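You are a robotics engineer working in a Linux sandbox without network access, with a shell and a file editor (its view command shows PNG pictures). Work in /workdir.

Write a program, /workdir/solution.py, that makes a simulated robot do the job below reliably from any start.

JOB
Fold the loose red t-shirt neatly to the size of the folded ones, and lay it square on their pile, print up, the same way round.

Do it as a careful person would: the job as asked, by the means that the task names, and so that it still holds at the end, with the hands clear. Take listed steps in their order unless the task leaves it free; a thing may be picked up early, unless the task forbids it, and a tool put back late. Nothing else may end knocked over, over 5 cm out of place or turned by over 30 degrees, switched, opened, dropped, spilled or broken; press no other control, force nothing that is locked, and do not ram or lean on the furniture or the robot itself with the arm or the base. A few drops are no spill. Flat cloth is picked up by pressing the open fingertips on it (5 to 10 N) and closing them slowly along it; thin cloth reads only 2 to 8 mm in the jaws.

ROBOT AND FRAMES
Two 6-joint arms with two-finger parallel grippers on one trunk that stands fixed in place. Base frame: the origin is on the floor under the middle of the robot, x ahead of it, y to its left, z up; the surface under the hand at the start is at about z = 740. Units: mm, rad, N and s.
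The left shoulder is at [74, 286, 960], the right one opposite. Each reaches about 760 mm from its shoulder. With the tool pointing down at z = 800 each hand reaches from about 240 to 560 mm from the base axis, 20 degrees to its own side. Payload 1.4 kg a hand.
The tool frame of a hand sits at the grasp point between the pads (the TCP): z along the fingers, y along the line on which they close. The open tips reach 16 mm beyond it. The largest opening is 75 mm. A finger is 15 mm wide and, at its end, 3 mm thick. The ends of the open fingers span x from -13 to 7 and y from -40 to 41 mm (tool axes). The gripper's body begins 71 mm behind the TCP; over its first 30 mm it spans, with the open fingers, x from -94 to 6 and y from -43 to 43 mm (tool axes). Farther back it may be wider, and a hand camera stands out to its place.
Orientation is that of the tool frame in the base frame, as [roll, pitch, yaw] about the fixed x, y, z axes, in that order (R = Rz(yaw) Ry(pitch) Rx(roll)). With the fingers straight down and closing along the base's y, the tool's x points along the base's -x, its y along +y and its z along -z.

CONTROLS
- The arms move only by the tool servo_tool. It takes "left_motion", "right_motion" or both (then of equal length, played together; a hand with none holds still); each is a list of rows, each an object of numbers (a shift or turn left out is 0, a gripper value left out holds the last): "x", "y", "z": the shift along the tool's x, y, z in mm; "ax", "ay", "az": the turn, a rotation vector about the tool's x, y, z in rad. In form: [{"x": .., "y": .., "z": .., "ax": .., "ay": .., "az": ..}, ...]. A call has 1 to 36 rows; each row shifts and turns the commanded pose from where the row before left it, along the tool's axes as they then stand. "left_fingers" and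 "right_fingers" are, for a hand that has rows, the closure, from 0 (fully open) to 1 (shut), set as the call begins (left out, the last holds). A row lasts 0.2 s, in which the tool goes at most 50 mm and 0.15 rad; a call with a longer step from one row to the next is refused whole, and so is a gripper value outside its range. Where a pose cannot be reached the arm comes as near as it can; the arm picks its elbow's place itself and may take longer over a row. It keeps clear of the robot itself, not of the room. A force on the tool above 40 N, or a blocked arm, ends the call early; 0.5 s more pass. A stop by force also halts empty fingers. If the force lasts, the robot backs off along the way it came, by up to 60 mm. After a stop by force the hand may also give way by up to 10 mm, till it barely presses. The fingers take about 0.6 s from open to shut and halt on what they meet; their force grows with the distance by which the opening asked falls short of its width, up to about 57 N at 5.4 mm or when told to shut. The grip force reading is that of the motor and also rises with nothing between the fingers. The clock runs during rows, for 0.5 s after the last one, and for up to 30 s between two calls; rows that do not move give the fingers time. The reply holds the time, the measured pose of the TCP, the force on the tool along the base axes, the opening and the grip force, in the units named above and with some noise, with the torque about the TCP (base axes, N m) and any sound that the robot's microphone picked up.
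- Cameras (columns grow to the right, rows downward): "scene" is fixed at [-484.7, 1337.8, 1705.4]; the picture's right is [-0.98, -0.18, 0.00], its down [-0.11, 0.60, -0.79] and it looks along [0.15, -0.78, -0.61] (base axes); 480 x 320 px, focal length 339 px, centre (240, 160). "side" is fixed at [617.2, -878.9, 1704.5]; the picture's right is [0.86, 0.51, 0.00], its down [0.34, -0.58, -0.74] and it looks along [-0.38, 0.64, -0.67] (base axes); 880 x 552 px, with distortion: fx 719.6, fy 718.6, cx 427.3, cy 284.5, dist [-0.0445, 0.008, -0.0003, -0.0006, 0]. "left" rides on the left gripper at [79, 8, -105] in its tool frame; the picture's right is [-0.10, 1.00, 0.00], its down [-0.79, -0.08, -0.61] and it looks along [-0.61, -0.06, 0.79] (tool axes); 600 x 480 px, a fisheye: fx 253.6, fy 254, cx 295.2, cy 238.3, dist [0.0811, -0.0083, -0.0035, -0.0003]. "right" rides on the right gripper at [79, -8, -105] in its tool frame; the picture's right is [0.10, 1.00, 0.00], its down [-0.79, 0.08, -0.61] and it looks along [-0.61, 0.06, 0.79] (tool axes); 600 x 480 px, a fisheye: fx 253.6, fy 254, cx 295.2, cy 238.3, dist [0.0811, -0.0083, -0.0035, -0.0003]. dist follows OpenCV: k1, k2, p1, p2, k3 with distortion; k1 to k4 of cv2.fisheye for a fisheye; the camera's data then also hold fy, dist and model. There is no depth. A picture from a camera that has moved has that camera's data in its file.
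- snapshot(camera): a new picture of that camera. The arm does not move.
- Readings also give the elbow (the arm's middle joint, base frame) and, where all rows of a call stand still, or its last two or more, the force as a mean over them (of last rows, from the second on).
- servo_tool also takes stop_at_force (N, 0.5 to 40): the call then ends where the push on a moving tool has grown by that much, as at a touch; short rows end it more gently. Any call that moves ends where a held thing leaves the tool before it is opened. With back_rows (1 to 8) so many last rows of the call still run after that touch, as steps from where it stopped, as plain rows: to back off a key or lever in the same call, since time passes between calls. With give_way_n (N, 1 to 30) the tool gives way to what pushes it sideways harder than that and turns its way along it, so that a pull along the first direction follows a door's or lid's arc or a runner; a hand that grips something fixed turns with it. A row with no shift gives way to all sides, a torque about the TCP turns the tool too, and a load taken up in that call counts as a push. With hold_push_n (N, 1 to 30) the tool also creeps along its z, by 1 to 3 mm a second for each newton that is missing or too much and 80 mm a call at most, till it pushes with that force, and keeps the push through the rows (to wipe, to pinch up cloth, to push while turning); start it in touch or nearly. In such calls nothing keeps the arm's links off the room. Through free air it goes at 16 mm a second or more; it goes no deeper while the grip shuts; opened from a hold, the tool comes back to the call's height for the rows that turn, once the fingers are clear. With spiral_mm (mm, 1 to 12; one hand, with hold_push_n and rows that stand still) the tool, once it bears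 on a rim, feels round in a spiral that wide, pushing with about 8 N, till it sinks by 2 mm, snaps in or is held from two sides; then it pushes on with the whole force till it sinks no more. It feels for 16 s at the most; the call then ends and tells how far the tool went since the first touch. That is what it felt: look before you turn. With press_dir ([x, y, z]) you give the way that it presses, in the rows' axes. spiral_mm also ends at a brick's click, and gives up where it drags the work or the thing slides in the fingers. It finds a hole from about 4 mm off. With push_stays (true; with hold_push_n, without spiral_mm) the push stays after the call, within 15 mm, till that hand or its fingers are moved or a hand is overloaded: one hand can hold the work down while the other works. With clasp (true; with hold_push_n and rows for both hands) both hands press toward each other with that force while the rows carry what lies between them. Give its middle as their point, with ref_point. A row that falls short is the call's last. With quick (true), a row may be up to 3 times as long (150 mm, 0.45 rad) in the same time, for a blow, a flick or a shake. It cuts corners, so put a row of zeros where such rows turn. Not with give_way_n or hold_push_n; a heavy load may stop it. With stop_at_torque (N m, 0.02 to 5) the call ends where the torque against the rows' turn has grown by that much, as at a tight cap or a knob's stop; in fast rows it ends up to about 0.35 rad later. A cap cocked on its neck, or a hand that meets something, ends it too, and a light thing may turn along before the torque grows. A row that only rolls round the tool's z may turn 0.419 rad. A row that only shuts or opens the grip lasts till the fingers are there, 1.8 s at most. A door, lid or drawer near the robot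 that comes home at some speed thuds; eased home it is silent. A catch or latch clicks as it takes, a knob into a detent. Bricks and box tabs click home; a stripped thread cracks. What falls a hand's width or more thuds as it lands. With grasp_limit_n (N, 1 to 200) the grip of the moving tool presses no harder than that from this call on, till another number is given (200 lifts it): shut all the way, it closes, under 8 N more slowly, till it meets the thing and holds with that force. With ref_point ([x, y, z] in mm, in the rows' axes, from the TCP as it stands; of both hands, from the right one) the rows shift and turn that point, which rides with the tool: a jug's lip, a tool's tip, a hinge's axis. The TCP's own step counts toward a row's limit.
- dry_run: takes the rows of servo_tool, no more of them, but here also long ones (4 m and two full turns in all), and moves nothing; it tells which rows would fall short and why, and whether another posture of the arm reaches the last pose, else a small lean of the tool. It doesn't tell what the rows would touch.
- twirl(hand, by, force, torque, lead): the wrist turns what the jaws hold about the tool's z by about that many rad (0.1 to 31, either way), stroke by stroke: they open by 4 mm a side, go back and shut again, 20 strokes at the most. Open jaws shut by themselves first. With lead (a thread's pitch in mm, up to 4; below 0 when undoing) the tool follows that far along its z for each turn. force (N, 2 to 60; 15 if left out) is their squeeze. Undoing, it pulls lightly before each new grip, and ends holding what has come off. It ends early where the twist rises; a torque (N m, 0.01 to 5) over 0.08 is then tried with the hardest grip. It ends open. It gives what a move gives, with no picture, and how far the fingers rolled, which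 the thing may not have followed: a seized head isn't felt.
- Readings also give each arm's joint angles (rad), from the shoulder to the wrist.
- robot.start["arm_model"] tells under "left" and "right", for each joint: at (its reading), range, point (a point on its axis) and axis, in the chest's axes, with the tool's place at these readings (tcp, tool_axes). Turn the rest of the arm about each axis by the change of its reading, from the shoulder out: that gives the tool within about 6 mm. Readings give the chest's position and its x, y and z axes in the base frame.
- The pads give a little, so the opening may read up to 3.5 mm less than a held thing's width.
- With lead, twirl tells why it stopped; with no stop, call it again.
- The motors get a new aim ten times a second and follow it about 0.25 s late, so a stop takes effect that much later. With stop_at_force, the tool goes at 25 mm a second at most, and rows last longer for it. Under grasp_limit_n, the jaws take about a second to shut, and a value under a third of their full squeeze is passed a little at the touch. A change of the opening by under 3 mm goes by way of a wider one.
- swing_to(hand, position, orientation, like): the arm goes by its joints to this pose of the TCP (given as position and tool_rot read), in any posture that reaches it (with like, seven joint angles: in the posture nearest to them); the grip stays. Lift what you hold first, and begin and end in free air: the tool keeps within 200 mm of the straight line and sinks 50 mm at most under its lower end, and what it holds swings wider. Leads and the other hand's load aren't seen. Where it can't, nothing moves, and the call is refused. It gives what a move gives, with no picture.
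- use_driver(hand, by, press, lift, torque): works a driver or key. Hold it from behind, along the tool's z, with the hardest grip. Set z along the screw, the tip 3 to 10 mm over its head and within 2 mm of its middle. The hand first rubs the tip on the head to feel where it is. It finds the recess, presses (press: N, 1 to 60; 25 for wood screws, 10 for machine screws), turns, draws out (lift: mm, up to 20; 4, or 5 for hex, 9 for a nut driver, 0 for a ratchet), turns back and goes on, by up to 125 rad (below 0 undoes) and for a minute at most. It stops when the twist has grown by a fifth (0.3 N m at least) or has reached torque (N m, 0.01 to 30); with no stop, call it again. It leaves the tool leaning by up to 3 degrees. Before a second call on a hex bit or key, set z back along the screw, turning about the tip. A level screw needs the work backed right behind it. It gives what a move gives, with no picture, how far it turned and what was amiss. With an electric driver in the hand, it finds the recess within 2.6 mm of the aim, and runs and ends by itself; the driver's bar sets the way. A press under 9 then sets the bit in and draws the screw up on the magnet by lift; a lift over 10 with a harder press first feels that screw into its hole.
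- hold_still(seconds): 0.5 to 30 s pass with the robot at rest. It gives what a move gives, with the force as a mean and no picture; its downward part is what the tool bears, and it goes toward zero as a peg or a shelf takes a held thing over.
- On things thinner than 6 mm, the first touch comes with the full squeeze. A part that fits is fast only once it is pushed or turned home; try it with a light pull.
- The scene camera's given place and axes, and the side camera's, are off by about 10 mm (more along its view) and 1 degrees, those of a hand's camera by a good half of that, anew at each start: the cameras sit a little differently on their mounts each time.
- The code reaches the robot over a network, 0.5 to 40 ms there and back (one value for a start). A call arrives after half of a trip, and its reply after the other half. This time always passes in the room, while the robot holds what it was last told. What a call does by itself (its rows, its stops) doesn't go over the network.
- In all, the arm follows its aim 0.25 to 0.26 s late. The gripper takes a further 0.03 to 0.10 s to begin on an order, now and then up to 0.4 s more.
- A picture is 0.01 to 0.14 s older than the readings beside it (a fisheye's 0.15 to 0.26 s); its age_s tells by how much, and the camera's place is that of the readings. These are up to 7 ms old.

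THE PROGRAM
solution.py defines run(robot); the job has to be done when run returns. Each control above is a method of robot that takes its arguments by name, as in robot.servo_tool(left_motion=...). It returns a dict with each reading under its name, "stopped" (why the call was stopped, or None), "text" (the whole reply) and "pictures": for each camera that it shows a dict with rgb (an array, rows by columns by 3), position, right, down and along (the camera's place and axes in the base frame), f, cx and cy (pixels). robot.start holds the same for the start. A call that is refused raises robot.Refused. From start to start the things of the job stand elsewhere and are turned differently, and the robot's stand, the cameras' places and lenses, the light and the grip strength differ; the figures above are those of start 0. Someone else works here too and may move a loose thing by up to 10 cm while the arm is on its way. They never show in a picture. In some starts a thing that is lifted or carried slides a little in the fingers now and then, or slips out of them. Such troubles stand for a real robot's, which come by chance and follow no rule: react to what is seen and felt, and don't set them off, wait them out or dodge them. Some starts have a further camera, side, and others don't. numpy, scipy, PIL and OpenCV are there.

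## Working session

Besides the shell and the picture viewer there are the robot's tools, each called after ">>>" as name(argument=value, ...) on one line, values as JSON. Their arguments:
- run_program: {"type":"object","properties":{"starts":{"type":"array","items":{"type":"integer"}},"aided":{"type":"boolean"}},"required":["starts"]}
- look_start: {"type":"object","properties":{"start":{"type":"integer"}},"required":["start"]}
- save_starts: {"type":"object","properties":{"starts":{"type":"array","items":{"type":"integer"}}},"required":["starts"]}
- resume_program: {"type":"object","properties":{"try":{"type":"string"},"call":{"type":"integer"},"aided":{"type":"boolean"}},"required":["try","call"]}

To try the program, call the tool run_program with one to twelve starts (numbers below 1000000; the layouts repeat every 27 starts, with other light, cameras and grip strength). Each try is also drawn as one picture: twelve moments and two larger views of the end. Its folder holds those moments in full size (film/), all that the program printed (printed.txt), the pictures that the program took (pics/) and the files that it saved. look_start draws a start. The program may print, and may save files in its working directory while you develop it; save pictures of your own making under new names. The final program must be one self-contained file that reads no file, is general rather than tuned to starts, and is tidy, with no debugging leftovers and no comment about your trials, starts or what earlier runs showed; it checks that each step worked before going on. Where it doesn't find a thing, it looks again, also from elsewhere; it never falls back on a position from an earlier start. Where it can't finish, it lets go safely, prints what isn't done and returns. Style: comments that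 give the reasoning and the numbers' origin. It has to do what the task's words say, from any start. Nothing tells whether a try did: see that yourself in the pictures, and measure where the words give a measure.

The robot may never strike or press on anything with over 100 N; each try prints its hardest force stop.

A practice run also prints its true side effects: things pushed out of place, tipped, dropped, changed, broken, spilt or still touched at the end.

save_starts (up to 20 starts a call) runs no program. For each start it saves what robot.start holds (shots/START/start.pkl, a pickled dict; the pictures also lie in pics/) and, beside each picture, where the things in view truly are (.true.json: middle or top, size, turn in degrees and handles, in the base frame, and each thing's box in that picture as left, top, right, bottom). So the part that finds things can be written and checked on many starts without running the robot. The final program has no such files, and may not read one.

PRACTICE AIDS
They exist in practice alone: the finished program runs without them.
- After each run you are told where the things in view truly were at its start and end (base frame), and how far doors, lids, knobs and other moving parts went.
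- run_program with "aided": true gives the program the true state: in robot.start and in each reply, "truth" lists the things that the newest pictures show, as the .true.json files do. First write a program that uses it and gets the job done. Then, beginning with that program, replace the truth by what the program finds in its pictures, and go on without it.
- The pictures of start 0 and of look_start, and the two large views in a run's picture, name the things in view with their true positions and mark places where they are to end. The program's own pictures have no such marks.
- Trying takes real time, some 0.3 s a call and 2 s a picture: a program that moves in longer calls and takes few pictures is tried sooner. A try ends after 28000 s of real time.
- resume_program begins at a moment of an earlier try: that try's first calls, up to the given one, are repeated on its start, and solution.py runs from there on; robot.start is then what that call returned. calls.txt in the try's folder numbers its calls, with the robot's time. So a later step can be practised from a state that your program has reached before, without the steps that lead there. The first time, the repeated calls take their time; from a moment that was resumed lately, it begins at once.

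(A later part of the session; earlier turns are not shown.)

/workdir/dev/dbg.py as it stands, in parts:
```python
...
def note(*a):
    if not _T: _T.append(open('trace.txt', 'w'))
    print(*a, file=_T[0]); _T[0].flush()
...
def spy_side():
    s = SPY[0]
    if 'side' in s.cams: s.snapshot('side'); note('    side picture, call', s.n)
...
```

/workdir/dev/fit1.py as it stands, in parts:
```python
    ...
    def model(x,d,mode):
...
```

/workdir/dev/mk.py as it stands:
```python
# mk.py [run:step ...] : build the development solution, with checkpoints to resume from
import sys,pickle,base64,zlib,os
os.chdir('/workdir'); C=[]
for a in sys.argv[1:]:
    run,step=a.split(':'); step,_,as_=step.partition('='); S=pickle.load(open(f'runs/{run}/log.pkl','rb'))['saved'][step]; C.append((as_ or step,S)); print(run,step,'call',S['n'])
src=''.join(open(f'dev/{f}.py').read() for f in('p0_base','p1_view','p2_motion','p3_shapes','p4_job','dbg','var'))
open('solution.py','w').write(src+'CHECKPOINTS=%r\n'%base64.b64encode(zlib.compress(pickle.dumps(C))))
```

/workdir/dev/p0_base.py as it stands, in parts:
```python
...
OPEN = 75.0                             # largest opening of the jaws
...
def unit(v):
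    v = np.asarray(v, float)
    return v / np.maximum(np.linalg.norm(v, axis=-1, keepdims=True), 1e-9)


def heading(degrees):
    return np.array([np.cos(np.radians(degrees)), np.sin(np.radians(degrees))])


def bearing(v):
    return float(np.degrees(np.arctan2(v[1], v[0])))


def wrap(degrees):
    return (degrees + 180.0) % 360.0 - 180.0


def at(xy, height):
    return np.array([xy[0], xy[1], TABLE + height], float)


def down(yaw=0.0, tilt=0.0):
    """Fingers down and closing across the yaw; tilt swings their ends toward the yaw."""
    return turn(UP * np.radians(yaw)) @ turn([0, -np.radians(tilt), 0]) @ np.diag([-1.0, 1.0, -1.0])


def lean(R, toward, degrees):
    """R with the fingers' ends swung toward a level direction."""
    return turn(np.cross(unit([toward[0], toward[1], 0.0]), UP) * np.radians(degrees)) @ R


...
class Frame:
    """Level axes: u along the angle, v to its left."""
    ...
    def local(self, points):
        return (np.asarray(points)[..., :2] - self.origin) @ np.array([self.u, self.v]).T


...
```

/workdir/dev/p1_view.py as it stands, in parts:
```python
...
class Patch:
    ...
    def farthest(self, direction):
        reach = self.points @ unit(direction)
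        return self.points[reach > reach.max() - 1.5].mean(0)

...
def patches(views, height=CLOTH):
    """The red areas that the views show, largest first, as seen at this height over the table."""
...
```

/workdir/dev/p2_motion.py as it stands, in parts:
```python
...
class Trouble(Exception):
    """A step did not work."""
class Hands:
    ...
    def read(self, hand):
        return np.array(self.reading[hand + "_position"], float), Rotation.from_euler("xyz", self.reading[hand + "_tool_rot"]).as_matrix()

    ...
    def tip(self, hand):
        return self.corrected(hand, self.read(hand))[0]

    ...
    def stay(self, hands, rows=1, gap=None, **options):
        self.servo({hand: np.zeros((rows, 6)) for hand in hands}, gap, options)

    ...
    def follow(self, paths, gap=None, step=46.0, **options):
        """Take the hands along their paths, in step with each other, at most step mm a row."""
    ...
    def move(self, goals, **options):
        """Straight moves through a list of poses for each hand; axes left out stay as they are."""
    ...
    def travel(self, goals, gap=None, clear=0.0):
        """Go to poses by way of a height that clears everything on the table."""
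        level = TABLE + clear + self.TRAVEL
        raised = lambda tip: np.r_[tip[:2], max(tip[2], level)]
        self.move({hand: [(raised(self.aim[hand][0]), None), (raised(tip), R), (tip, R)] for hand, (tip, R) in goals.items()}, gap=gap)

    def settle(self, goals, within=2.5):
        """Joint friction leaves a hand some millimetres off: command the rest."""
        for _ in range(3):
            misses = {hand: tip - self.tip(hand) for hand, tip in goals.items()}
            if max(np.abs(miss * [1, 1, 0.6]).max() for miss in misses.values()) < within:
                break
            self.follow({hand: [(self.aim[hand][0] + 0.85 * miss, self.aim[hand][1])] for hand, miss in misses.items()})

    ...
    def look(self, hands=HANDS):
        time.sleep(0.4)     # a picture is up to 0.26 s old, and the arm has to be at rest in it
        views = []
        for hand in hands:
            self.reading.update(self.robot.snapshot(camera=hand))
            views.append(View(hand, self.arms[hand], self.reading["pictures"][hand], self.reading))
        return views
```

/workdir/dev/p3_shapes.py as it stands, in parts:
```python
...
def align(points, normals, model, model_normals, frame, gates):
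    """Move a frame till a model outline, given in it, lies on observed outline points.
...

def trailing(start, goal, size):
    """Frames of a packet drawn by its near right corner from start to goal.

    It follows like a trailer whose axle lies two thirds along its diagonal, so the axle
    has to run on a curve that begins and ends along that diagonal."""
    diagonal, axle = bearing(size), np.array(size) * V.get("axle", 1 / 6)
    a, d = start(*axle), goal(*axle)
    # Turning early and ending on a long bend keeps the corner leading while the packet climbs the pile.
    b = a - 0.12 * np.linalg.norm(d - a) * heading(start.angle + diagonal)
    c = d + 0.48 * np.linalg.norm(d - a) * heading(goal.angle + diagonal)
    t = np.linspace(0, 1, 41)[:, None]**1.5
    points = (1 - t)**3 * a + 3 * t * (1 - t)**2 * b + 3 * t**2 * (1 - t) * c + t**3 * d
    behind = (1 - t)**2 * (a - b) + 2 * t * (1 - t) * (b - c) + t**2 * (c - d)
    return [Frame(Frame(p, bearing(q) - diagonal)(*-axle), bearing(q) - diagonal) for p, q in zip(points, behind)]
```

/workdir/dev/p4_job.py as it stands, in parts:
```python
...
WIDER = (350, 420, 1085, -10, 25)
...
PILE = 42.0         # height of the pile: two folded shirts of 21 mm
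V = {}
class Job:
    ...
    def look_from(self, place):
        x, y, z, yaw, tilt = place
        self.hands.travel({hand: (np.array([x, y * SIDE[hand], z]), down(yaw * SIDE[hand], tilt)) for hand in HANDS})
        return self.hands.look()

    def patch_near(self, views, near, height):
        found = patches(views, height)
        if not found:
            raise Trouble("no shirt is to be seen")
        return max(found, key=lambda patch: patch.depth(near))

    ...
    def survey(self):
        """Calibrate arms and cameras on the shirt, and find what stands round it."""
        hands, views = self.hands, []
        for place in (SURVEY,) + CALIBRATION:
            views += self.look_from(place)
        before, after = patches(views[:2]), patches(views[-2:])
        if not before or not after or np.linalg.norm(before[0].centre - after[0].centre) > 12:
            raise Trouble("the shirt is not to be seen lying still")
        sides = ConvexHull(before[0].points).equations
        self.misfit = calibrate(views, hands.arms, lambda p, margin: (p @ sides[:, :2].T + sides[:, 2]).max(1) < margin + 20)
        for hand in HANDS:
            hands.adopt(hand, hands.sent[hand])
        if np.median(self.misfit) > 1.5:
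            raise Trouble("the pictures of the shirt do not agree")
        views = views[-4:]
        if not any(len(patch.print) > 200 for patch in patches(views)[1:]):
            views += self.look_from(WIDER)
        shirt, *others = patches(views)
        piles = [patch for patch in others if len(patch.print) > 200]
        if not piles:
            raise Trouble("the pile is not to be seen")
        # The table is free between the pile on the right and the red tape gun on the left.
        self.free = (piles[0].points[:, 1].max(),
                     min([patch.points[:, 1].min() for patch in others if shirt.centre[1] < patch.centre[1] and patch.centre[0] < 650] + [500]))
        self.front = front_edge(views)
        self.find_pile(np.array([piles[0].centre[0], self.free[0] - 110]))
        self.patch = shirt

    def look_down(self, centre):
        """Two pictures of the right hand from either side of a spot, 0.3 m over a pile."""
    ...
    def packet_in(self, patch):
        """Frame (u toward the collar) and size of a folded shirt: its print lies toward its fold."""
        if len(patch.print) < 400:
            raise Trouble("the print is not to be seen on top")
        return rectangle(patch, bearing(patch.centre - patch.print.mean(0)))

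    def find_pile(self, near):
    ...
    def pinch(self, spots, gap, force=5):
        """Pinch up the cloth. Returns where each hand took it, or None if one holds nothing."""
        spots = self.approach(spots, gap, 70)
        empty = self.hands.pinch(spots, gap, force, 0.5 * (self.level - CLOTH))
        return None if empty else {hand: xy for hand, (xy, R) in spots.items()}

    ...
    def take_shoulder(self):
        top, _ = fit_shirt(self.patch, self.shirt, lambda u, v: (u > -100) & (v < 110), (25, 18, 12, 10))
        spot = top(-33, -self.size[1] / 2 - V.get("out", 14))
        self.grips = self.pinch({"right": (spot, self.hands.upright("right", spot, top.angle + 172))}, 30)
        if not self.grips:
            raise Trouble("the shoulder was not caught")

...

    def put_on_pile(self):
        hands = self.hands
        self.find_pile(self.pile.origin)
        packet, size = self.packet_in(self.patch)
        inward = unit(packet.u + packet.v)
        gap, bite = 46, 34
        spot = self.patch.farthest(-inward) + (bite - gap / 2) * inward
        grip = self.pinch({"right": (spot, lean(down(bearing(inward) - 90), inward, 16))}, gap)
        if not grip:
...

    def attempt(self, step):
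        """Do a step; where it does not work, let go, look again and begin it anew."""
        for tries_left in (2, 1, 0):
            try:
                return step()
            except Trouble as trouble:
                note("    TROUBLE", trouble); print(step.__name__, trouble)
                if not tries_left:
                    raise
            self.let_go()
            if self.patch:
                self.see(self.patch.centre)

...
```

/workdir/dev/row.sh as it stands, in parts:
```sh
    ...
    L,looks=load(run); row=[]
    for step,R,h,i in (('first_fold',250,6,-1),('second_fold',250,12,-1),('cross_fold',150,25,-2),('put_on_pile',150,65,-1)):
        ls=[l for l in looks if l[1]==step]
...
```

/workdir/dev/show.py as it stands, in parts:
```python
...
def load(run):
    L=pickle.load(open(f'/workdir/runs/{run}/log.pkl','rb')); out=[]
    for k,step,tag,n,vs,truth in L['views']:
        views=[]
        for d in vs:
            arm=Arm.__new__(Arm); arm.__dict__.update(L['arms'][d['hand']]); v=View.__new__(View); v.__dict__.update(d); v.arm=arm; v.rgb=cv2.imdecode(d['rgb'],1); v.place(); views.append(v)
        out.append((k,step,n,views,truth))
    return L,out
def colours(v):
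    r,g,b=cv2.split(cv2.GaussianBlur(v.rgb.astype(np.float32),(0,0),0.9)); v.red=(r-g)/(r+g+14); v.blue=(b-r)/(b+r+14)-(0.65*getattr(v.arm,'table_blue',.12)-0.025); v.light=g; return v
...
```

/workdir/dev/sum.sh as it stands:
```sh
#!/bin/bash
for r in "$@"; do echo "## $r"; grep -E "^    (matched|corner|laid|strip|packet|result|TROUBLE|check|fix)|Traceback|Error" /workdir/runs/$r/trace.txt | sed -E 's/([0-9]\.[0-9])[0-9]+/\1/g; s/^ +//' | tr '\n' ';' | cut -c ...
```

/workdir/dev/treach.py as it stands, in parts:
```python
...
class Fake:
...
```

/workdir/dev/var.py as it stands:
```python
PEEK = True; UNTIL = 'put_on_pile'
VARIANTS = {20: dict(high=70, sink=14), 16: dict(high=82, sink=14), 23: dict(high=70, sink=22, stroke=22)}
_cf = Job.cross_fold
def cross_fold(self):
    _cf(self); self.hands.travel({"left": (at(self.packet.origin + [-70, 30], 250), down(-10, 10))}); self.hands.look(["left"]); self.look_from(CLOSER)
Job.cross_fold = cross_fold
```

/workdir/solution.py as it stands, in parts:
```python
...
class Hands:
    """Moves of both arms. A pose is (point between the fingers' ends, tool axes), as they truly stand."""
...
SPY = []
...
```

```bash
cd /workdir; cat > dev/head.py <<'E'
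import sys; sys.path.insert(0,'/workdir/dev')
from show import *
np.set_printoptions(suppress=True,precision=0,linewidth=200)
for run in sys.argv[1:]:
    L=pickle.load(open(f'/workdir/runs/{run}/log.pkl','rb')); vs=[v for v in L['views'] if v[1]=='put_on_pile']
    P=vs[0][5]['folded red t-shirt']; f=Frame(P['centre'][:2],P['yaw']+90)
    print(run,'pile',P['centre'][:2],f.angle,[l.split('model')[1].strip()[:22] for l in open(f'/workdir/runs/{run}/trace.txt') if 'model' in l])
    last=None
    for k,step,tag,n,views,T in vs:
        S=T['red t-shirt']; X=f.local(np.array(S['corners']+[S['neck']]+S['own_corners'][:2]+[S['centre']]))
        if last is None: X0=X
        elif np.abs(X-last).max()<6: continue
        last=X
        # turn of the rear: far corners, near-left corner, neck
        def fit(i):
            a=X0[i]-X0[i].mean(0); b=X[i]-X[i].mean(0); return np.degrees(np.arctan2((a[:,0]*b[:,1]-a[:,1]*b[:,0]).sum(),(a*b).sum()))
        r=[v for v in views if v['hand']=='right']
        print('  ',n,'grip',f.local(r[0]['tcp']) if r else '', 'centre',X[-1],'turn all %.1f rear %.1f'%(fit([0,1,2,3,4]),fit([0,2,3,4])),'edges',[round(wrap(bearing(X[(i+1)%4]-X[i])+45)%90-45) for i in range(4)],X[:4].tolist().__repr__() if 0 else X[:4].round().tolist())
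E
python3 dev/head.py 028_start20 028_start16 025_start21 025_start9 022_start37
```

```text
028_start20 pile [513.0, -401.0] 0.0 ['[ 635.2 -118.1] 54.719', '[ 620.8 -289.1] 34.966', '[ 512.7 -404.2] -5.181']
   163 grip [-9. 12.] centre [ 70. 415.] turn all 0.0 rear 0.0 edges [9, 5, 2, 6] [[-41.0, 496.0], [-12.0, 314.0], [181.0, 331.0], [173.0, 517.0]]
   178 grip [121. 161.] centre [131. 263.] turn all 36.6 rear 38.8 edges [-39, 34, 40, -45] [[-4.0, 255.0], [114.0, 161.0], [270.0, 266.0], [149.0, 409.0]]
   182 grip [71.  1.] centre [115.  90.] turn all 11.9 rear 13.7 edges [27, 10, 15, 20] [[-12.0, 138.0], [59.0, 1.0], [241.0, 32.0], [192.0, 213.0]]
   186 grip [-89. -73.] centre [ -2. -15.] turn all 68.5 rear 64.8 edges [-15, -13, -10, -7] [[-104.0, -69.0], [88.0, -121.0], [128.0, 56.0], [-84.0, 93.0]]
   192 grip [-91. -72.] centre [ -2. -15.] turn all 70.7 rear 67.9 edges [-10, -12, -10, -5] [[-99.0, -88.0], [88.0, -121.0], [127.0, 56.0], [-84.0, 93.0]]
028_start16 pile [427.0, -305.0] -6.0 ['[600.6 -41.1] 41.13656', '[ 553.2 -198.1] 25.060', '[ 424.1 -304.8] -11.80']
   164 grip [-10.  15.] centre [117. 384.] turn all 0.0 rear 0.0 edges [11, 9, 7, 10] [[4.0, 462.0], [39.0, 276.0], [227.0, 304.0], [203.0, 497.0]]
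   178 grip [137. 150.] centre [145. 255.] turn all 34.7 rear 35.1 edges [-37, 36, 43, -44] [[8.0, 251.0], [144.0, 147.0], [286.0, 248.0], [149.0, 397.0]]
   182 grip [75. -3.] centre [109.  99.] turn all 18.4 rear 18.5 edges [37, 18, 24, 31] [[-19.0, 128.0], [82.0, -4.0], [238.0, 46.0], [155.0, 232.0]]
   186 grip [-100.  -84.] centre [-3. -9.] turn all 68.2 rear 67.8 edges [-14, -9, -4, -2] [[-100.0, -81.0], [81.0, -125.0], [115.0, 81.0], [-92.0, 95.0]]
   192 grip [-100.  -80.] centre [-4. -8.] turn all 67.7 rear 67.1 edges [-12, -10, -4, -5] [[-108.0, -86.0], [79.0, -126.0], [115.0, 80.0], [-93.0, 96.0]]
025_start21 pile [362.0, -294.0] 12.0 ['[549.3  27.1] 17.36170', '[ 459.3 -143.2] 17.333', '[ 358.7 -296. ] 11.523']
   155 grip [ 4. 14.] centre [270. 328.] turn all 0.0 rear 0.0 edges [-7, -7, -8, -7] [[189.0, 432.0], [165.0, 245.0], [346.0, 224.0], [373.0, 410.0]]
   169 grip [162. 178.] centre [223. 258.] turn all 17.9 rear 18.0 edges [17, 5, 11, 11] [[115.0, 333.0], [166.0, 169.0], [329.0, 183.0], [293.0, 369.0]]
   173 grip [37. 31.] centre [101. 110.] turn all 18.2 rear 19.1 edges [17, 5, 12, 12] [[-7.0, 182.0], [42.0, 22.0], [211.0, 38.0], [172.0, 220.0]]
   177 grip [-102.  -88.] centre [-19.  -2.] turn all 13.8 rear 15.1 edges [8, 1, 9, 9] [[-122.0, 79.0], [-97.0, -98.0], [93.0, -93.0], [62.0, 108.0]]
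025_start9 pile [426.0, -397.0] 5.0 ['[582.7 -89.1] 38.58471', '[ 527.4 -269.2] 26.467', '[ 422.6 -399.6] 4.1960']
   186 grip [-3. 18.] centre [178. 396.] turn all 0.0 rear 0.0 edges [0, -3, -3, -1] [[81.0, 487.0], [81.0, 311.0], [264.0, 302.0], [275.0, 483.0]]
   201 grip [150. 174.] centre [169. 272.] turn all 37.7 rear 38.4 edges [44, 29, 35, 37] [[38.0, 283.0], [148.0, 169.0], [298.0, 253.0], [194.0, 400.0]]
   205 grip [54.  7.] centre [ 97. 105.] turn all 26.2 rear 27.3 edges [32, 18, 23, 27] [[-28.0, 136.0], [54.0, 6.0], [218.0, 59.0], [146.0, 225.0]]
   209 grip [-99. -91.] centre [-12.  -1.] turn all 4.9 rear 5.8 edges [6, 0, 3, 5] [[-114.0, 79.0], [-96.0, -87.0], [92.0, -87.0], [82.0, 96.0]]
   215 grip [-99. -89.] centre [-12.  -1.] turn all 5.0 rear 6.1 edges [4, 2, 3, 5] [[-114.0, 78.0], [-102.0, -91.0], [92.0, -86.0], [82.0, 96.0]]
022_start37 pile [394.0, -468.0] 10.0 ['[ 534.8 -149.4] 30.994', '[ 474.5 -323.7] 22.876', '[ 383.3 -471.6] 9.7381']
   176 grip [2. 6.] centre [231. 449.] turn all 0.0 rear 0.0 edges [-9, -8, -5, -11] [[162.0, 548.0], [129.0, 351.0], [323.0, 325.0], [341.0, 515.0]]
   190 grip [153. 159.] centre [179. 277.] turn all 34.1 rear 34.5 edges [31, 20, 29, 24] [[64.0, 320.0], [158.0, 165.0], [326.0, 227.0], [232.0, 394.0]]
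   194 grip [42.  6.] centre [ 95. 128.] turn all 23.8 rear 24.2 edges [21, 10, 19, 14] [[-12.0, 186.0], [52.0, 18.0], [228.0, 48.0], [166.0, 231.0]]
   198 grip [ -96. -119.] centre [-5. 10.] turn all 13.9 rear 14.3 edges [5, 6, 9, 5] [[-97.0, 91.0], [-79.0, -102.0], [116.0, -82.0], [88.0, 107.0]]
   204 grip [ -95. -121.] centre [-5. 11.] turn all 14.2 rear 14.5 edges [4, 7, 9, 5] [[-97.0, 90.0], [-83.0, -108.0], [116.0, -82.0], [88.0, 107.0]]
```

```bash
cd /workdir; bash dev/sum.sh 025_start21 025_start9 028_start16 028_start20; cp -r dev /tmp/dev_028; python3 - <<'E'
import re
p=open('dev/p3_shapes.py').read()
i=p.index('def trailing(')
p=p[:i]+'''class Trailer:
    """A packet drawn by its near right corner follows like a trailer whose axle lies two thirds along its diagonal."""

    def __init__(self, size):
        self.diagonal, self.axle = bearing(size), np.array(size) / 6

    def route(self, start, goal):
        """The axle's way from one frame to another: a curve that begins and ends along the diagonal."""
        a, d = start(*self.axle), goal(*self.axle)
        # Turning early and ending on a long bend keeps the corner leading while the packet climbs the pile.
        b = a - 0.12 * np.linalg.norm(d - a) * heading(start.angle + self.diagonal)
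        c = d + 0.48 * np.linalg.norm(d - a) * heading(goal.angle + self.diagonal)
        t = np.linspace(0, 1, 61)[:, None]**1.5
        return (1 - t)**3 * a + 3 * t * (1 - t)**2 * b + 3 * t**2 * (1 - t) * c + t**3 * d

    def frames(self, route):
        angles = [bearing(-step) - self.diagonal for step in np.gradient(route, axis=0)]
        return [Frame(Frame(point, angle)(*-self.axle), angle) for point, angle in zip(route, angles)]
'''
open('dev/p3_shapes.py','w').write(p)
p=open('dev/p4_job.py').read()
i=p.index('    def put_on_pile(self):'); j=p.index('    def attempt(')
p=p[:i]+'''    def look_aside(self, centre):
        """The left hand's picture of a spot from the left, clear of the right hand."""
        base = self.hands.arms["left"].base
        reach = min(np.linalg.norm(centre - base) - 70, 590)
        self.hands.travel({"left": (at(base + reach * unit(centre - base), 250), down(bearing(centre - base), 32))}, gap=OPEN)
        return self.patch_near(self.hands.look(["left"]), centre, 10.0)

    def put_on_pile(self):
        hands = self.hands
        self.find_pile(self.pile.origin)
        packet, size = self.packet_in(self.patch)
        before = self.look_aside(packet.origin)
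        hands.travel({"left": (at((380, 220), 300), down(-50, 22))})
        points = packet.local(before.points)
        rear = before.seen & (points.sum(1) > 20)
        rear = points[rear], before.normals[rear] @ np.array([packet.u, packet.v]).T
        inward = unit(packet.u + packet.v)
        gap, bite = 46, 34
        spot = self.patch.farthest(-inward) + (bite - gap / 2) * inward
        grip = self.pinch({"right": (spot, lean(down(bearing(inward) - 90), inward, 16))}, gap)
        if not grip:
            raise Trouble("the packet was not caught")
        held, trailer = packet.local(spot + V.get("held", 16) * inward), Trailer(size)
        end = Frame(self.pile(4, 1), self.pile.angle)(*held)
        def route(ahead):
            return trailer.route(packet, Frame(Frame(end, self.pile.angle - ahead)(*-held), self.pile.angle - ahead))
        def path_along(route):
            frames = trailer.frames(route)
            track = np.array([frame(*held) for frame in frames])
            to_go = np.r_[np.cumsum(np.linalg.norm(np.diff(track[::-1], axis=0), axis=1))[::-1], 0]
            heights = PILE + np.interp(to_go, (0, 25, 130, 330, 400), (18, 63, 63, V.get("cross", 52), 30))
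            return [(at(xy, z), lean(down(frame.angle - 45), frame.u + frame.v, 35)) for xy, z, frame in zip(track, heights, frames)], frames, to_go
        first = route(3)
        path, frames, to_go = path_along(first)
        stop = max(np.searchsorted(-to_go, -370), np.searchsorted(-to_go, 100 - to_go[0]))
        hands.move({"right": path[:1]}, step=20)
        hands.follow({"right": path[1:stop + 1]}, step=18)
        self.held(["right"])
        def measure(model):
            now = self.look_aside(model.origin)
            frame, matched = align(now.points[now.seen], now.normals[now.seen], *rear, model, (45, 30, 20, 14, 10, 10))
            note("    model", model.origin, "%.1f" % model.angle, "seen", frame.origin, "%.1f" % frame.angle, matched, 3 * len(rear[0]), "start %.1f" % packet.angle, "tip", hands.tip("right")[:2] - hands.aim["right"][0][:2], size)
            spy_side()
            return wrap(frame.angle - model.angle) if matched > 1.5 * len(rear[0]) else 2
        ahead = np.clip(measure(frames[stop]), -9, 9) + V.get("more", 1.5)
        share = np.clip((np.arange(len(first)) - stop) / (len(first) - 1 - stop) * 1.3, 0, 1)[:, None]
        path, frames, to_go = path_along(first + (route(ahead) - first) * share**2 * (3 - 2 * share))
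        second = np.searchsorted(-to_go, -200)
        hands.follow({"right": path[stop + 1:second + 1]}, step=18)
        self.held(["right"])
        measure(frames[second])
        hands.follow({"right": path[second + 1:]}, step=18)
        self.held(["right"])
        hands.settle({"right": path[-1][0]}, within=3)
        hands.stay(["right"], gap=36)
        hands.move({"right": [(hands.aim["right"][0] + np.r_[-25 * unit(self.pile.u + self.pile.v), 30], None)]})
        hands.travel({"left": (at((380, 220), 300), down(-50, 22))})
        self.patch = self.patch_near(self.look_down(self.pile.origin), self.pile.origin, PILE + 12)
        spy_side()
        self.packet, size = self.packet_in(self.patch)
        note("    result", self.pile.local(self.packet.origin), wrap(self.packet.angle - self.pile.angle), size, self.size)

'''+p[j:]
old=p[p.index('        views = views[-4:]\n'):p.index('        # The table is free between')]
new='''        views = views[-4:]
        for place in (WIDER, None):
            shirt, *others = patches(views)
            piles = [patch for patch in others if len(patch.print) > 200 and patch.centre[1] < shirt.centre[1]]
            if piles:
                break
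            if not place:
                raise Trouble("the pile is not to be seen")
            views += self.look_from(place)
'''
p=p.replace(old,new).replace('V.get("out", 14)','V.get("out", 7)')
open('dev/p4_job.py','w').write(p)
open('dev/var.py','w').write('''PEEK = True; UNTIL = 'put_on_pile'
VARIANTS = {}
''')
E
python3 dev/mk.py; python3 dev/show.py a 3 3.2 'survey (9|10|11)$' 028_start23; BOX=130,760,-760,500 python3 dev/show.py a 2 2.5 'survey (9|10)$' 028_start23
```

```text
## 025_start21
matched 720.0;matched right 627.0;matched right 621.0;corner 104.3;corner 1.3;laid 798.0 half 200.5;matched 798.0 neck 99.1 skew 0.1;strip [434.6 195.9];strip [432.  198.2];packet [221.8 211.4];result [-6.2 -1.9] 4.7 [220.4 207.3] [214.7 181.6];

take_shoulder r3.8 ;take_hem l2.7 ;second_fold l2.3 r1.7 ;cross_fold l4.0 ;cross_fold r4.2 ;put_on_pile r6.5 ;
## 025_start9
matched 723.0;matched right 630.0;matched right 624.0;corner 104.6;corner 29.1;corner 0.9;laid 717.0 half 196.7;matched 717.0 neck 100.7 skew -0.3;TROUBLE the side was not caught;matched 723.0 neck 102.8 skew -0.0;strip [435.3 188.2];strip [438.1 190.4];packet [224.2 201.8];result [-1.6 -4.3] 2.5 [218.9 196.2] [213.8 181.5];

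take_shoulder r3.5 ;take_hem l3.4 ;second_fold l2.2 r0.0 ;second_fold l2.2 r2.5 ;cross_fold l3.8 ;cross_fold r4.6 ;put_on_pile r6.7 ;
## 028_start16
matched 624.0;matched right 621.0;matched right 621.0;corner 104.2;corner 9.3;laid 696.0 half 188.6;matched 696.0 neck 102.7 skew 3.0;strip [439.2 198. ];strip [439.1 197.4];packet [222.3 207.9];result [  1.5 -12.1] -4.9 [218.8 210. ] [215.7 182.1];

take_shoulder r3.5 ;take_hem l3.1 ;second_fold l2.3 r2.0 ;cross_fold l3.5 ;cross_fold r3.9 ;put_on_pile r6.2 ;
## 028_start20
matched 591.0;matched right 621.0;matched right 621.0;corner 105.9;corner 8.8;laid 639.0 half 191.7;matched 639.0 neck 106.1 skew 3.1;strip [439.5 200.2];strip [435.6 198.7];packet [219.7 211.6];result [-11.3 -14. ] -8.9 [240.3 206.9] [215.6 183.7];

take_shoulder r3.6 ;take_hem l3.2 ;second_fold l2.4 r1.6 ;cross_fold l3.2 ;cross_fold r4.0 ;put_on_pile r6.4 ;
```

View /workdir/view/a.png

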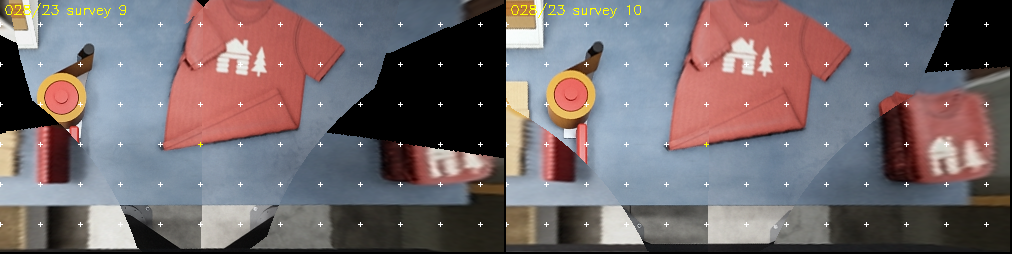

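```bash
cd /workdir; cat > /tmp/s.py <<'E'
import sys,glob; sys.path.insert(0,'/workdir/dev')
from show import *
np.set_printoptions(suppress=True,precision=0,linewidth=200)
for run in sys.argv[1:]:
    L,looks=load(run); s=[l for l in looks if l[1]=='survey']
    if len(s)<10: continue
    views=[colours(v) for l in s[8:10] for v in l[3]]
    for v in views: v.arm.error=L['saved']['first_fold']['arms'][v.hand]['error'] if 'first_fold' in L['saved'] else v.arm.error; v.place()
    print(run,[(p.centre,int(p.area),len(p.print),int(p.points[:,1].min()),int(p.points[:,1].max())) for p in patches(views)],s[0][4].get('folded red t-shirt',{}).get('centre'))
E
python3 /tmp/s.py 028_start23 028_start20 022_start37 022_start48 022_start50 023_start22 017_start0 2>&1 | sed 's/array//g'; head -30 runs/028_start23/trace.txt | cut -c1-160 | tail -22
```

```text
028_start23 [(([ 583., -108.]), 119516, 1703, -360, 98), (([511., 342.]), 16160, 881, 273, 404), (([ 410., -478.]), 13036, 0, -521, -431), (([361., 374.]), 8536, 0, 321, 411)] [412.0, -532.0, 771.0]
028_start20 [(([462.,  40.]), 123304, 1847, -212, 244), (([ 532., -399.]), 36488, 1220, -506, -307), (([402., 456.]), 28536, 11, 375, 518)] [513.0, -401.0, 771.0]
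022_start37 [(([520., -54.]), 123848, 1822, -290, 119), (([410., 421.]), 34932, 31, 323, 524), (([ 405., -444.]), 30276, 0, -538, -357)] [394.0, -468.0, 771.0]
022_start48 [(([419.,  62.]), 123352, 1751, -190, 282), (([ 358., -333.]), 55420, 3384, -521, -189)] [362.0, -294.0, 771.0]
022_start50 [(([ 583., -109.]), 120104, 1805, -360, 98), (([458., 352.]), 27180, 149, 275, 413), (([ 416., -476.]), 9520, 0, -510, -433)] [412.0, -532.0, 771.0]
023_start22 [(([422.,  86.]), 123700, 1932, -170, 316), (([ 424., -385.]), 49588, 1612, -525, -253), (([419., 490.]), 17484, 0, 425, 531)] [425.0, -365.0, 771.0]
 19 t= 18.8 r=  47 survey.look_from.travel | l n9 [403 142  84] off[3 2 4] F[0 0 1] g74.9 | r n9 [ 403 -139   87] off[3 1 7] F[0 0 0] g74.9 
 22 t= 21.1 r=  53 survey.look_from.travel | l n5 [472 191 274] off[ 2  1 -6] F[-3  0 -2] g74.9 | r n5 [ 469 -191  273] off[ 0 -1 -6] F[-1  0 -1] g74.9 
 25 t= 22.7 r=  58 survey.look_from.travel | l n3 [383 219 300] off[ 3 -2  0] F[2 0 1] g74.9 | r n3 [ 385 -218  299] off[ 5  2 -1] F[0 0 2] g74.9 
 28 t= 24.6 r=  64 survey.look_from.travel | l n3 [339 291 345] off[4 1 0] F[1 0 0] g74.9 | r n3 [ 338 -289  343] off[ 3  1 -2] F[0 0 2] g74.9 
 31 t= 33.3 r=  80 survey.find_pile.look_down.travel | r n22 [505 308 265] off[ 3 -3 10] F[-2 -3  0] g74.9 
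 33 t= 35.6 r=  85 survey.find_pile.look_down.travel | r n36 [506 314 252] off[-24  17   0] F[ 0  0 -1] g74.9  right hand out of reach, approached as far as the
    TROUBLE a move was cut short: out of reach
 35 t= 37.1 r=  90 let_go.stay.stay | l n1 [338 287 345] off[2 1 0] F[ 0 -1 -1] g30.0 
    side picture, call 37
 39 t= 39.2 r=  97 let_go.stay.stay | r n1 [504 311 266] off[-2 -2 14] F[ 0 -1  1] g30.0 
    side picture, call 41
 42 t= 40.4 r= 103 let_go | l n1 [340 311 345] off[ 5 -1  1] F[1 1 1] g30.0 
 43 t= 41.1 r= 104 let_go | r n12 [504 311 271] off[-14   4  25] F[0 0 1] g30.0  right hand out of reach, approached as far as the arm can: row 1 (row 1: the ar
 44 t= 41.9 r= 106 survey.look_from.travel | l n36 [340 311 345] off[ 4 20  0] F[1 0 1] g30.0 | r n36 [504 310 272] off[144 547 -63] F[0 0 0] g30.0  right hand 
    TROUBLE a move was cut short: out of reach
 46 t= 43.1 r= 110 let_go.stay.stay | l n1 [340 311 345] off[0 0 0] F[1 0 0] g30.0 
    side picture, call 48
 50 t= 44.8 r= 119 let_go.stay.stay | r n1 [504 310 271] off[0 0 0] F[0 0 0] g30.0 
    side picture, call 52
 53 t= 46.0 r= 124 let_go | l n1 [341 337 346] off[0 0 2] F[1 0 0] g30.0 
 54 t= 46.7 r= 125 let_go | r n22 [503 309 265] off[-19  -4 -22] F[ 0 -1  1] g30.0  right hand out of reach, approached as far as the arm can: row 1 (row 1: the
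 55 t= 47.6 r= 127 survey.look_from.travel | l n36 [340 337 346] off[ 3 45  1] F[0 1 1] g30.0 | r n36 [502 309 267] off[145 545 -68] F[0 0 1] g30.0  right hand 
```

```bash
cd /workdir; python3 - <<'E'
p=open('dev/p4_job.py').read()
old=p[p.index('        views = views[-4:]\n'):p.index('        # The table is free between')]
new='''        views = views[-4:] + self.look_from(WIDER)
        shirt, *others = patches(views)
        piles = [patch for patch in others if patch.centre[1] < shirt.centre[1] and patch.centre[0] < 700]
        if not piles:
            raise Trouble("the pile is not to be seen")
'''
p=p.replace(old,new)
open('dev/p4_job.py','w').write(p)
E
python3 dev/mk.py; python3 -c "
import ast;ast.parse(open('solution.py').read())"; cat > /tmp/t.py <<'E'
import sys; sys.path.insert(0,'/workdir/dev')
from treach import *
for run in ('028_start20','028_start16','025_start21','022_start37'):
    S=pickle.load(open(f'/workdir/runs/{run}/log.pkl','rb'))['saved']['put_on_pile']; F=Fake(S); J=F.job; H=J.hands
    m.SPY[:]=[type('X',(),dict(cams=[]))]; m.PEEK=False
    m.Hands.look=lambda s,h=0:[]; m.Job.find_pile=lambda s,n:None; m.Job.patch_near=lambda s,v,n,h:s.patch; m.Job.held=lambda s,h:None
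    m.Job.pinch=lambda s,spots,gap,f=5:(H.travel({h:(m.at(xy,20),R) for h,(xy,R) in spots.items()}),1)
    m.note=lambda *a:None
    old=F.servo_tool
    def st(**a):
        o=old(**a); p,R=F.p['right']; print('  ',list(a)[:2],len(a.get('right_motion',a.get('left_motion'))),'r',(p+R@m.TIP-[0,0,740]).round(),'cam',(p+R@[79,-8,-105]-[0,0,740]).round(),'l',(F.p['left'][0]-[0,0,740]).round(),'worst %.2f'%F.worst); F.worst=9; return o
    F.servo_tool=st; print(run); J.put_on_pile()
E
python3 /tmp/t.py
```

```text
028_start20
   ['left_motion', 'left_fingers'] 6 r [ 378. -220.  293.] cam [ 308. -318.  376.] l [521.  57. 258.] worst 0.27
   ['left_motion'] 6 r [ 378. -220.  293.] cam [ 308. -318.  376.] l [374. 228. 313.] worst 0.18
   ['right_motion'] 13 r [515. -91.  18.] cam [435. -74. 139.] l [374. 228. 313.] worst 0.25
   ['right_motion'] 3 r [527. -80.  68.] cam [424. -92. 172.] l [374. 228. 313.] worst 0.92
   ['right_motion'] 14 r [ 653. -231.   79.] cam [ 541. -323.  100.] l [374. 228. 313.] worst 0.61
   ['left_motion', 'left_fingers'] 7 r [ 653. -231.   79.] cam [ 541. -323.  100.] l [531. -36. 254.] worst 0.26
   ['right_motion'] 10 r [ 607. -395.  102.] cam [ 478. -449.  146.] l [531. -36. 254.] worst 0.58
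   ['left_motion', 'left_fingers'] 3 r [ 607. -395.  102.] cam [ 478. -449.  146.] l [ 464. -112.  254.] worst 0.62
   ['right_motion'] 12 r [ 445. -480.   64.] cam [ 337. -475.  162.] l [ 464. -112.  254.] worst 0.33
   ['right_motion', 'right_fingers'] 1 r [ 445. -480.   64.] cam [ 337. -475.  162.] l [ 464. -112.  254.] worst 0.70
   ['right_motion'] 1 r [ 427. -496.   93.] cam [ 319. -492.  191.] l [ 464. -112.  254.] worst 0.58
   ['left_motion'] 8 r [ 427. -496.   93.] cam [ 319. -492.  191.] l [374. 228. 313.] worst 0.18
   ['right_motion', 'right_fingers'] 14 r [ 518. -388.  246.] cam [ 444. -454.  353.] l [374. 228. 313.] worst 0.09
   ['right_motion', 'right_fingers'] 17 r [ 515. -421.  251.] cam [ 468. -339.  363.] l [374. 228. 313.] worst 0.10
028_start16
   ['left_motion', 'left_fingers'] 5 r [ 379. -220.  300.] cam [ 300. -316.  377.] l [518.  95. 261.] worst 0.33
   ['left_motion'] 5 r [ 379. -220.  300.] cam [ 300. -316.  377.] l [377. 226. 313.] worst 0.22
   ['right_motion'] 13 r [508. -33.  24.] cam [419.  -9. 138.] l [377. 226. 313.] worst 0.34
   ['right_motion'] 3 r [518. -24.  78.] cam [407. -27. 173.] l [377. 226. 313.] worst 0.83
   ['right_motion'] 10 r [ 594. -151.   88.] cam [ 487. -222.  158.] l [377. 226. 313.] worst 0.67
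   ['left_motion', 'left_fingers'] 6 r [ 594. -151.   88.] cam [ 487. -222.  158.] l [535.   8. 260.] worst 0.31
   ['right_motion'] 9 r [ 483. -247.  104.] cam [ 373. -269.  198.] l [535.   8. 260.] worst 0.52
   ['left_motion', 'left_fingers'] 3 r [ 483. -247.  104.] cam [ 373. -269.  198.] l [483. -91. 259.] worst 0.62
   ['right_motion'] 13 r [ 342. -381.   60.] cam [ 231. -376.  154.] l [483. -91. 259.] worst 0.82
   ['right_motion', 'right_fingers'] 1 r [ 342. -381.   60.] cam [ 231. -376.  154.] l [483. -91. 259.] worst 0.82
   ['right_motion'] 1 r [ 323. -397.   90.] cam [ 211. -392.  184.] l [483. -91. 259.] worst 0.85
   ['left_motion'] 8 r [ 323. -397.   90.] cam [ 211. -392.  184.] l [377. 226. 313.] worst 0.22
   ['right_motion', 'right_fingers'] 14 r [ 430. -288.  253.] cam [ 384. -365.  369.] l [377. 226. 313.] worst 0.12
   ['right_motion', 'right_fingers'] 17 r [ 435. -326.  254.] cam [ 387. -252.  371.] l [377. 226. 313.] worst 0.11
025_start21
   ['left_motion', 'left_fingers'] 4 r [ 380. -219.  298.] cam [ 312. -320.  379.] l [494. 113. 260.] worst 0.33
   ['left_motion'] 4 r [ 380. -219.  298.] cam [ 312. -320.  379.] l [375. 226. 314.] worst 0.19
   ['right_motion'] 13 r [479. -16.  18.] cam [389.   6. 132.] l [375. 226. 314.] worst 0.31
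   ['right_motion'] 3 r [491.  -4.  69.] cam [378.  -8. 162.] l [375. 226. 314.] worst 0.85
   ['right_motion'] 7 r [ 503. -102.   84.] cam [ 398. -145.  176.] l [375. 226. 314.] worst 0.96
   ['left_motion', 'left_fingers'] 5 r [ 503. -102.   84.] cam [ 398. -145.  176.] l [479.  46. 261.] worst 0.30
   ['right_motion'] 10 r [ 367. -209.   98.] cam [ 254. -221.  191.] l [479.  46. 261.] worst 0.68
   ['left_motion', 'left_fingers'] 4 r [ 367. -209.   98.] cam [ 254. -221.  191.] l [387. -59. 261.] worst 0.58
   ['right_motion'] 13 r [ 298. -386.   57.] cam [ 189. -421.  149.] l [387. -59. 261.] worst 0.68
   ['right_motion', 'right_fingers'] 1 r [ 298. -386.   57.] cam [ 189. -421.  149.] l [387. -59. 261.] worst 0.81
   ['right_motion'] 1 r [ 284. -407.   87.] cam [ 175. -442.  179.] l [387. -59. 261.] worst 0.63
   ['left_motion'] 7 r [ 284. -407.   87.] cam [ 175. -442.  179.] l [375. 226. 314.] worst 0.19
   ['right_motion', 'right_fingers'] 13 r [ 367. -275.  252.] cam [ 345. -355.  373.] l [375. 226. 314.] worst 0.07
   ['right_motion', 'right_fingers'] 17 r [ 364. -311.  253.] cam [ 318. -244.  375.] l [375. 226. 314.] worst 0.06
022_start37
   ['left_motion', 'left_fingers'] 5 r [ 383. -219.  302.] cam [ 307. -323.  373.] l [489.  52. 258.] worst 0.29
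   ['left_motion'] 5 r [ 383. -219.  302.] cam [ 307. -323.  373.] l [375. 225. 311.] worst 0.18
   ['right_motion'] 14 r [468. -88.  27.] cam [376. -64. 138.] l [375. 225. 311.] worst 0.39
   ['right_motion'] 3 r [477. -80.  84.] cam [360. -80. 172.] l [375. 225. 311.] worst 0.87
   ['right_motion'] 14 r [ 539. -282.   87.] cam [ 436. -343.  171.] l [375. 225. 311.] worst 0.51
   ['left_motion', 'left_fingers'] 8 r [ 539. -282.   87.] cam [ 436. -343.  171.] l [484. -95. 255.] worst 0.25
   ['right_motion'] 11 r [ 471. -450.  102.] cam [ 359. -491.  187.] l [484. -95. 255.] worst 0.33
   ['left_motion', 'left_fingers'] 3 r [ 471. -450.  102.] cam [ 359. -491.  187.] l [ 397. -172.  256.] worst 0.61
   ['right_motion'] 13 r [ 338. -595.   58.] cam [ 220. -600.  143.] l [ 397. -172.  256.] worst 0.29
   ['right_motion', 'right_fingers'] 1 r [ 338. -595.   58.] cam [ 220. -600.  143.] l [ 397. -172.  256.] worst 0.39
   ['right_motion'] 1 r [ 324. -615.   86.] cam [ 205. -620.  171.] l [ 397. -172.  256.] worst 0.22
   ['left_motion'] 9 r [ 324. -615.   86.] cam [ 205. -620.  171.] l [375. 225. 311.] worst 0.18
   ['right_motion', 'right_fingers'] 11 r [ 406. -465.  252.] cam [ 328. -520.  363.] l [375. 225. 311.] worst 0.17
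   ['right_motion', 'right_fingers'] 17 r [ 390. -503.  255.] cam [ 368. -416.  371.] l [375. 225. 311.] worst 0.15
```

>>> run_program(starts=[47,77,43], aided=true)

```text
start 47: the program ran to its end; ended at 234 s after 196 calls; force stops 0; side effects: none; picture: runs/029_start47/film.png
truly, at the start (base frame, mm): red t-shirt middle [452.0, 50.0, 744.0], its own corners (two of the hem, then the upper outer ends) [[267.0, 248.0, 756.0], [418.0, -46.0, 750.0], [538.0, -204.0, 743.0], [522.0, 88.0, 749.0]], the middle of its top edge [645.0, 41.0, 742.0], 82% lying open; red tape gun middle [406.0, 435.0, 769.0], turned 0.0 degrees; folded red t-shirt middle [513.0, -401.0, 771.0], turned -90.0 degrees; folded red t-shirt middle [523.0, -399.0, 750.0], turned -93.0 degrees
truly, at the end (base frame, mm): red t-shirt middle [509.0, -407.0, 792.0], its own corners (two of the hem, then the upper outer ends) [[613.0, -351.0, 792.0], [607.0, -420.0, 791.0], [539.0, -364.0, 794.0], [551.0, -421.0, 787.0]], the middle of its top edge [604.0, -404.0, 787.0], 29% lying open; folded red t-shirt middle [513.0, -401.0, 771.0], turned -90.0 degrees; folded red t-shirt middle [523.0, -399.0, 750.0], turned -93.0 degrees; red tape gun middle [406.0, 435.0, 769.0], turned 0.0 degrees
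truly, parts that move: brown carton back bottom flap turns from 90 (shut) to 0 (open) degrees: 0 at the start, 0 to 0 on the way, 0 at the end; brown carton back wall turns from 90 (shut) to 0 (open) degrees: 178 at the start, 178 to 178 on the way, 178 at the end; brown carton right top flap turns from 90 (shut) to 0 (open) degrees: -0 at the start, -0 to -0 on the way, -0 at the end; brown carton back top flap turns from 90 (shut) to 0 (open) degrees: 0 at the start, 0 to 0 on the way, 0 at the end; brown carton right bottom flap turns from 90 (shut) to 0 (open) degrees: -0 at the start, -0 to -0 on the way, -0 at the end; brown carton right wall turns from 90 (shut) to 0 (open) degrees: 2 at the start, 2 to 2 on the way, 2 at the end

start 77: the program ran to its end; ended at 241 s after 198 calls; force stops 0; side effects: none; picture: runs/029_start77/film.png
truly, at the start (base frame, mm): red t-shirt middle [576.0, -101.0, 744.0], its own corners (two of the hem, then the upper outer ends) [[400.0, 106.0, 756.0], [539.0, -194.0, 749.0], [653.0, -357.0, 743.0], [648.0, -65.0, 749.0]], the middle of its top edge [769.0, -117.0, 742.0], 81% lying open; folded red t-shirt middle [412.0, -532.0, 771.0], turned -85.0 degrees; folded red t-shirt middle [424.0, -524.0, 750.0], turned -88.0 degrees; red tape gun middle [456.0, 335.0, 769.0], turned 0.0 degrees
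truly, at the end (base frame, mm): red t-shirt middle [393.0, -525.0, 791.0], its own corners (two of the hem, then the upper outer ends) [[482.0, -452.0, 792.0], [495.0, -525.0, 790.0], [413.0, -463.0, 798.0], [431.0, -548.0, 790.0]], the middle of its top edge [490.0, -491.0, 789.0], 28% lying open; folded red t-shirt middle [412.0, -532.0, 771.0], turned -85.0 degrees; folded red t-shirt middle [424.0, -524.0, 750.0], turned -88.0 degrees; red tape gun middle [456.0, 335.0, 769.0], turned 0.0 degrees; brown carton back bottom flap middle [356.0, 550.0, 751.0], turned to 0.0 degrees (shut 90.0, open 0.0); brown carton back wall middle [437.0, 550.0, 751.0], turned to 178.0 degrees (shut 90.0, open 0.0)
truly, parts that move: brown carton right bottom flap turns from 90 (shut) to 0 (open) degrees: -0 at the start, -0 to -0 on the way, -0 at the end; brown carton right wall turns from 90 (shut) to 0 (open) degrees: 2 at the start, 2 to 2 on the way, 2 at the end; brown carton back bottom flap turns from 90 (shut) to 0 (open) degrees: 0 at the start, 0 to 0 on the way, 0 at the end; brown carton back wall turns from 90 (shut) to 0 (open) degrees: 178 at the start, 178 to 178 on the way, 178 at the end; brown carton right top flap turns from 90 (shut) to 0 (open) degrees: -0 at the start, -0 to -0 on the way, -0 at the end; brown carton back top flap turns from 90 (shut) to 0 (open) degrees: 0 at the start, 0 to 0 on the way, 0 at the end; brown carton front bottom flap turns from 90 (shut) to 0 (open) degrees: 0 at the start, 0 to 0 on the way, 0 at the end

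start 43: the program ran to its end; ended at 235 s after 194 calls; force stops 0; side effects: none; picture: runs/029_start43/film.png
truly, at the start (base frame, mm): red t-shirt middle [491.0, 146.0, 744.0], its own corners (two of the hem, then the upper outer ends) [[356.0, 381.0, 756.0], [437.0, 61.0, 750.0], [520.0, -120.0, 743.0], [568.0, 168.0, 749.0]], the middle of its top edge [678.0, 95.0, 742.0], 82% lying open; folded red t-shirt middle [427.0, -305.0, 771.0], turned -96.0 degrees; folded red t-shirt middle [437.0, -308.0, 750.0], turned -99.0 degrees; red tape gun middle [406.0, 535.0, 769.0], turned 0.0 degrees
truly, at the end (base frame, mm): red t-shirt middle [425.0, -305.0, 793.0], its own corners (two of the hem, then the upper outer ends) [[526.0, -272.0, 794.0], [513.0, -324.0, 791.0], [475.0, -263.0, 796.0], [464.0, -348.0, 794.0]], the middle of its top edge [527.0, -300.0, 794.0], 26% lying open; folded red t-shirt middle [427.0, -305.0, 771.0], turned -96.0 degrees; folded red t-shirt middle [437.0, -308.0, 750.0], turned -99.0 degrees; red tape gun middle [406.0, 535.0, 769.0], turned 0.0 degrees
truly, parts that move: brown carton right top flap turns from 90 (shut) to 0 (open) degrees: -0 at the start, -0 to -0 on the way, -0 at the end; brown carton right wall turns from 90 (shut) to 0 (open) degrees: 2 at the start, 2 to 2 on the way, 2 at the end; brown carton right bottom flap turns from 90 (shut) to 0 (open) degrees: -0 at the start, -0 to -0 on the way, -0 at the end
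```

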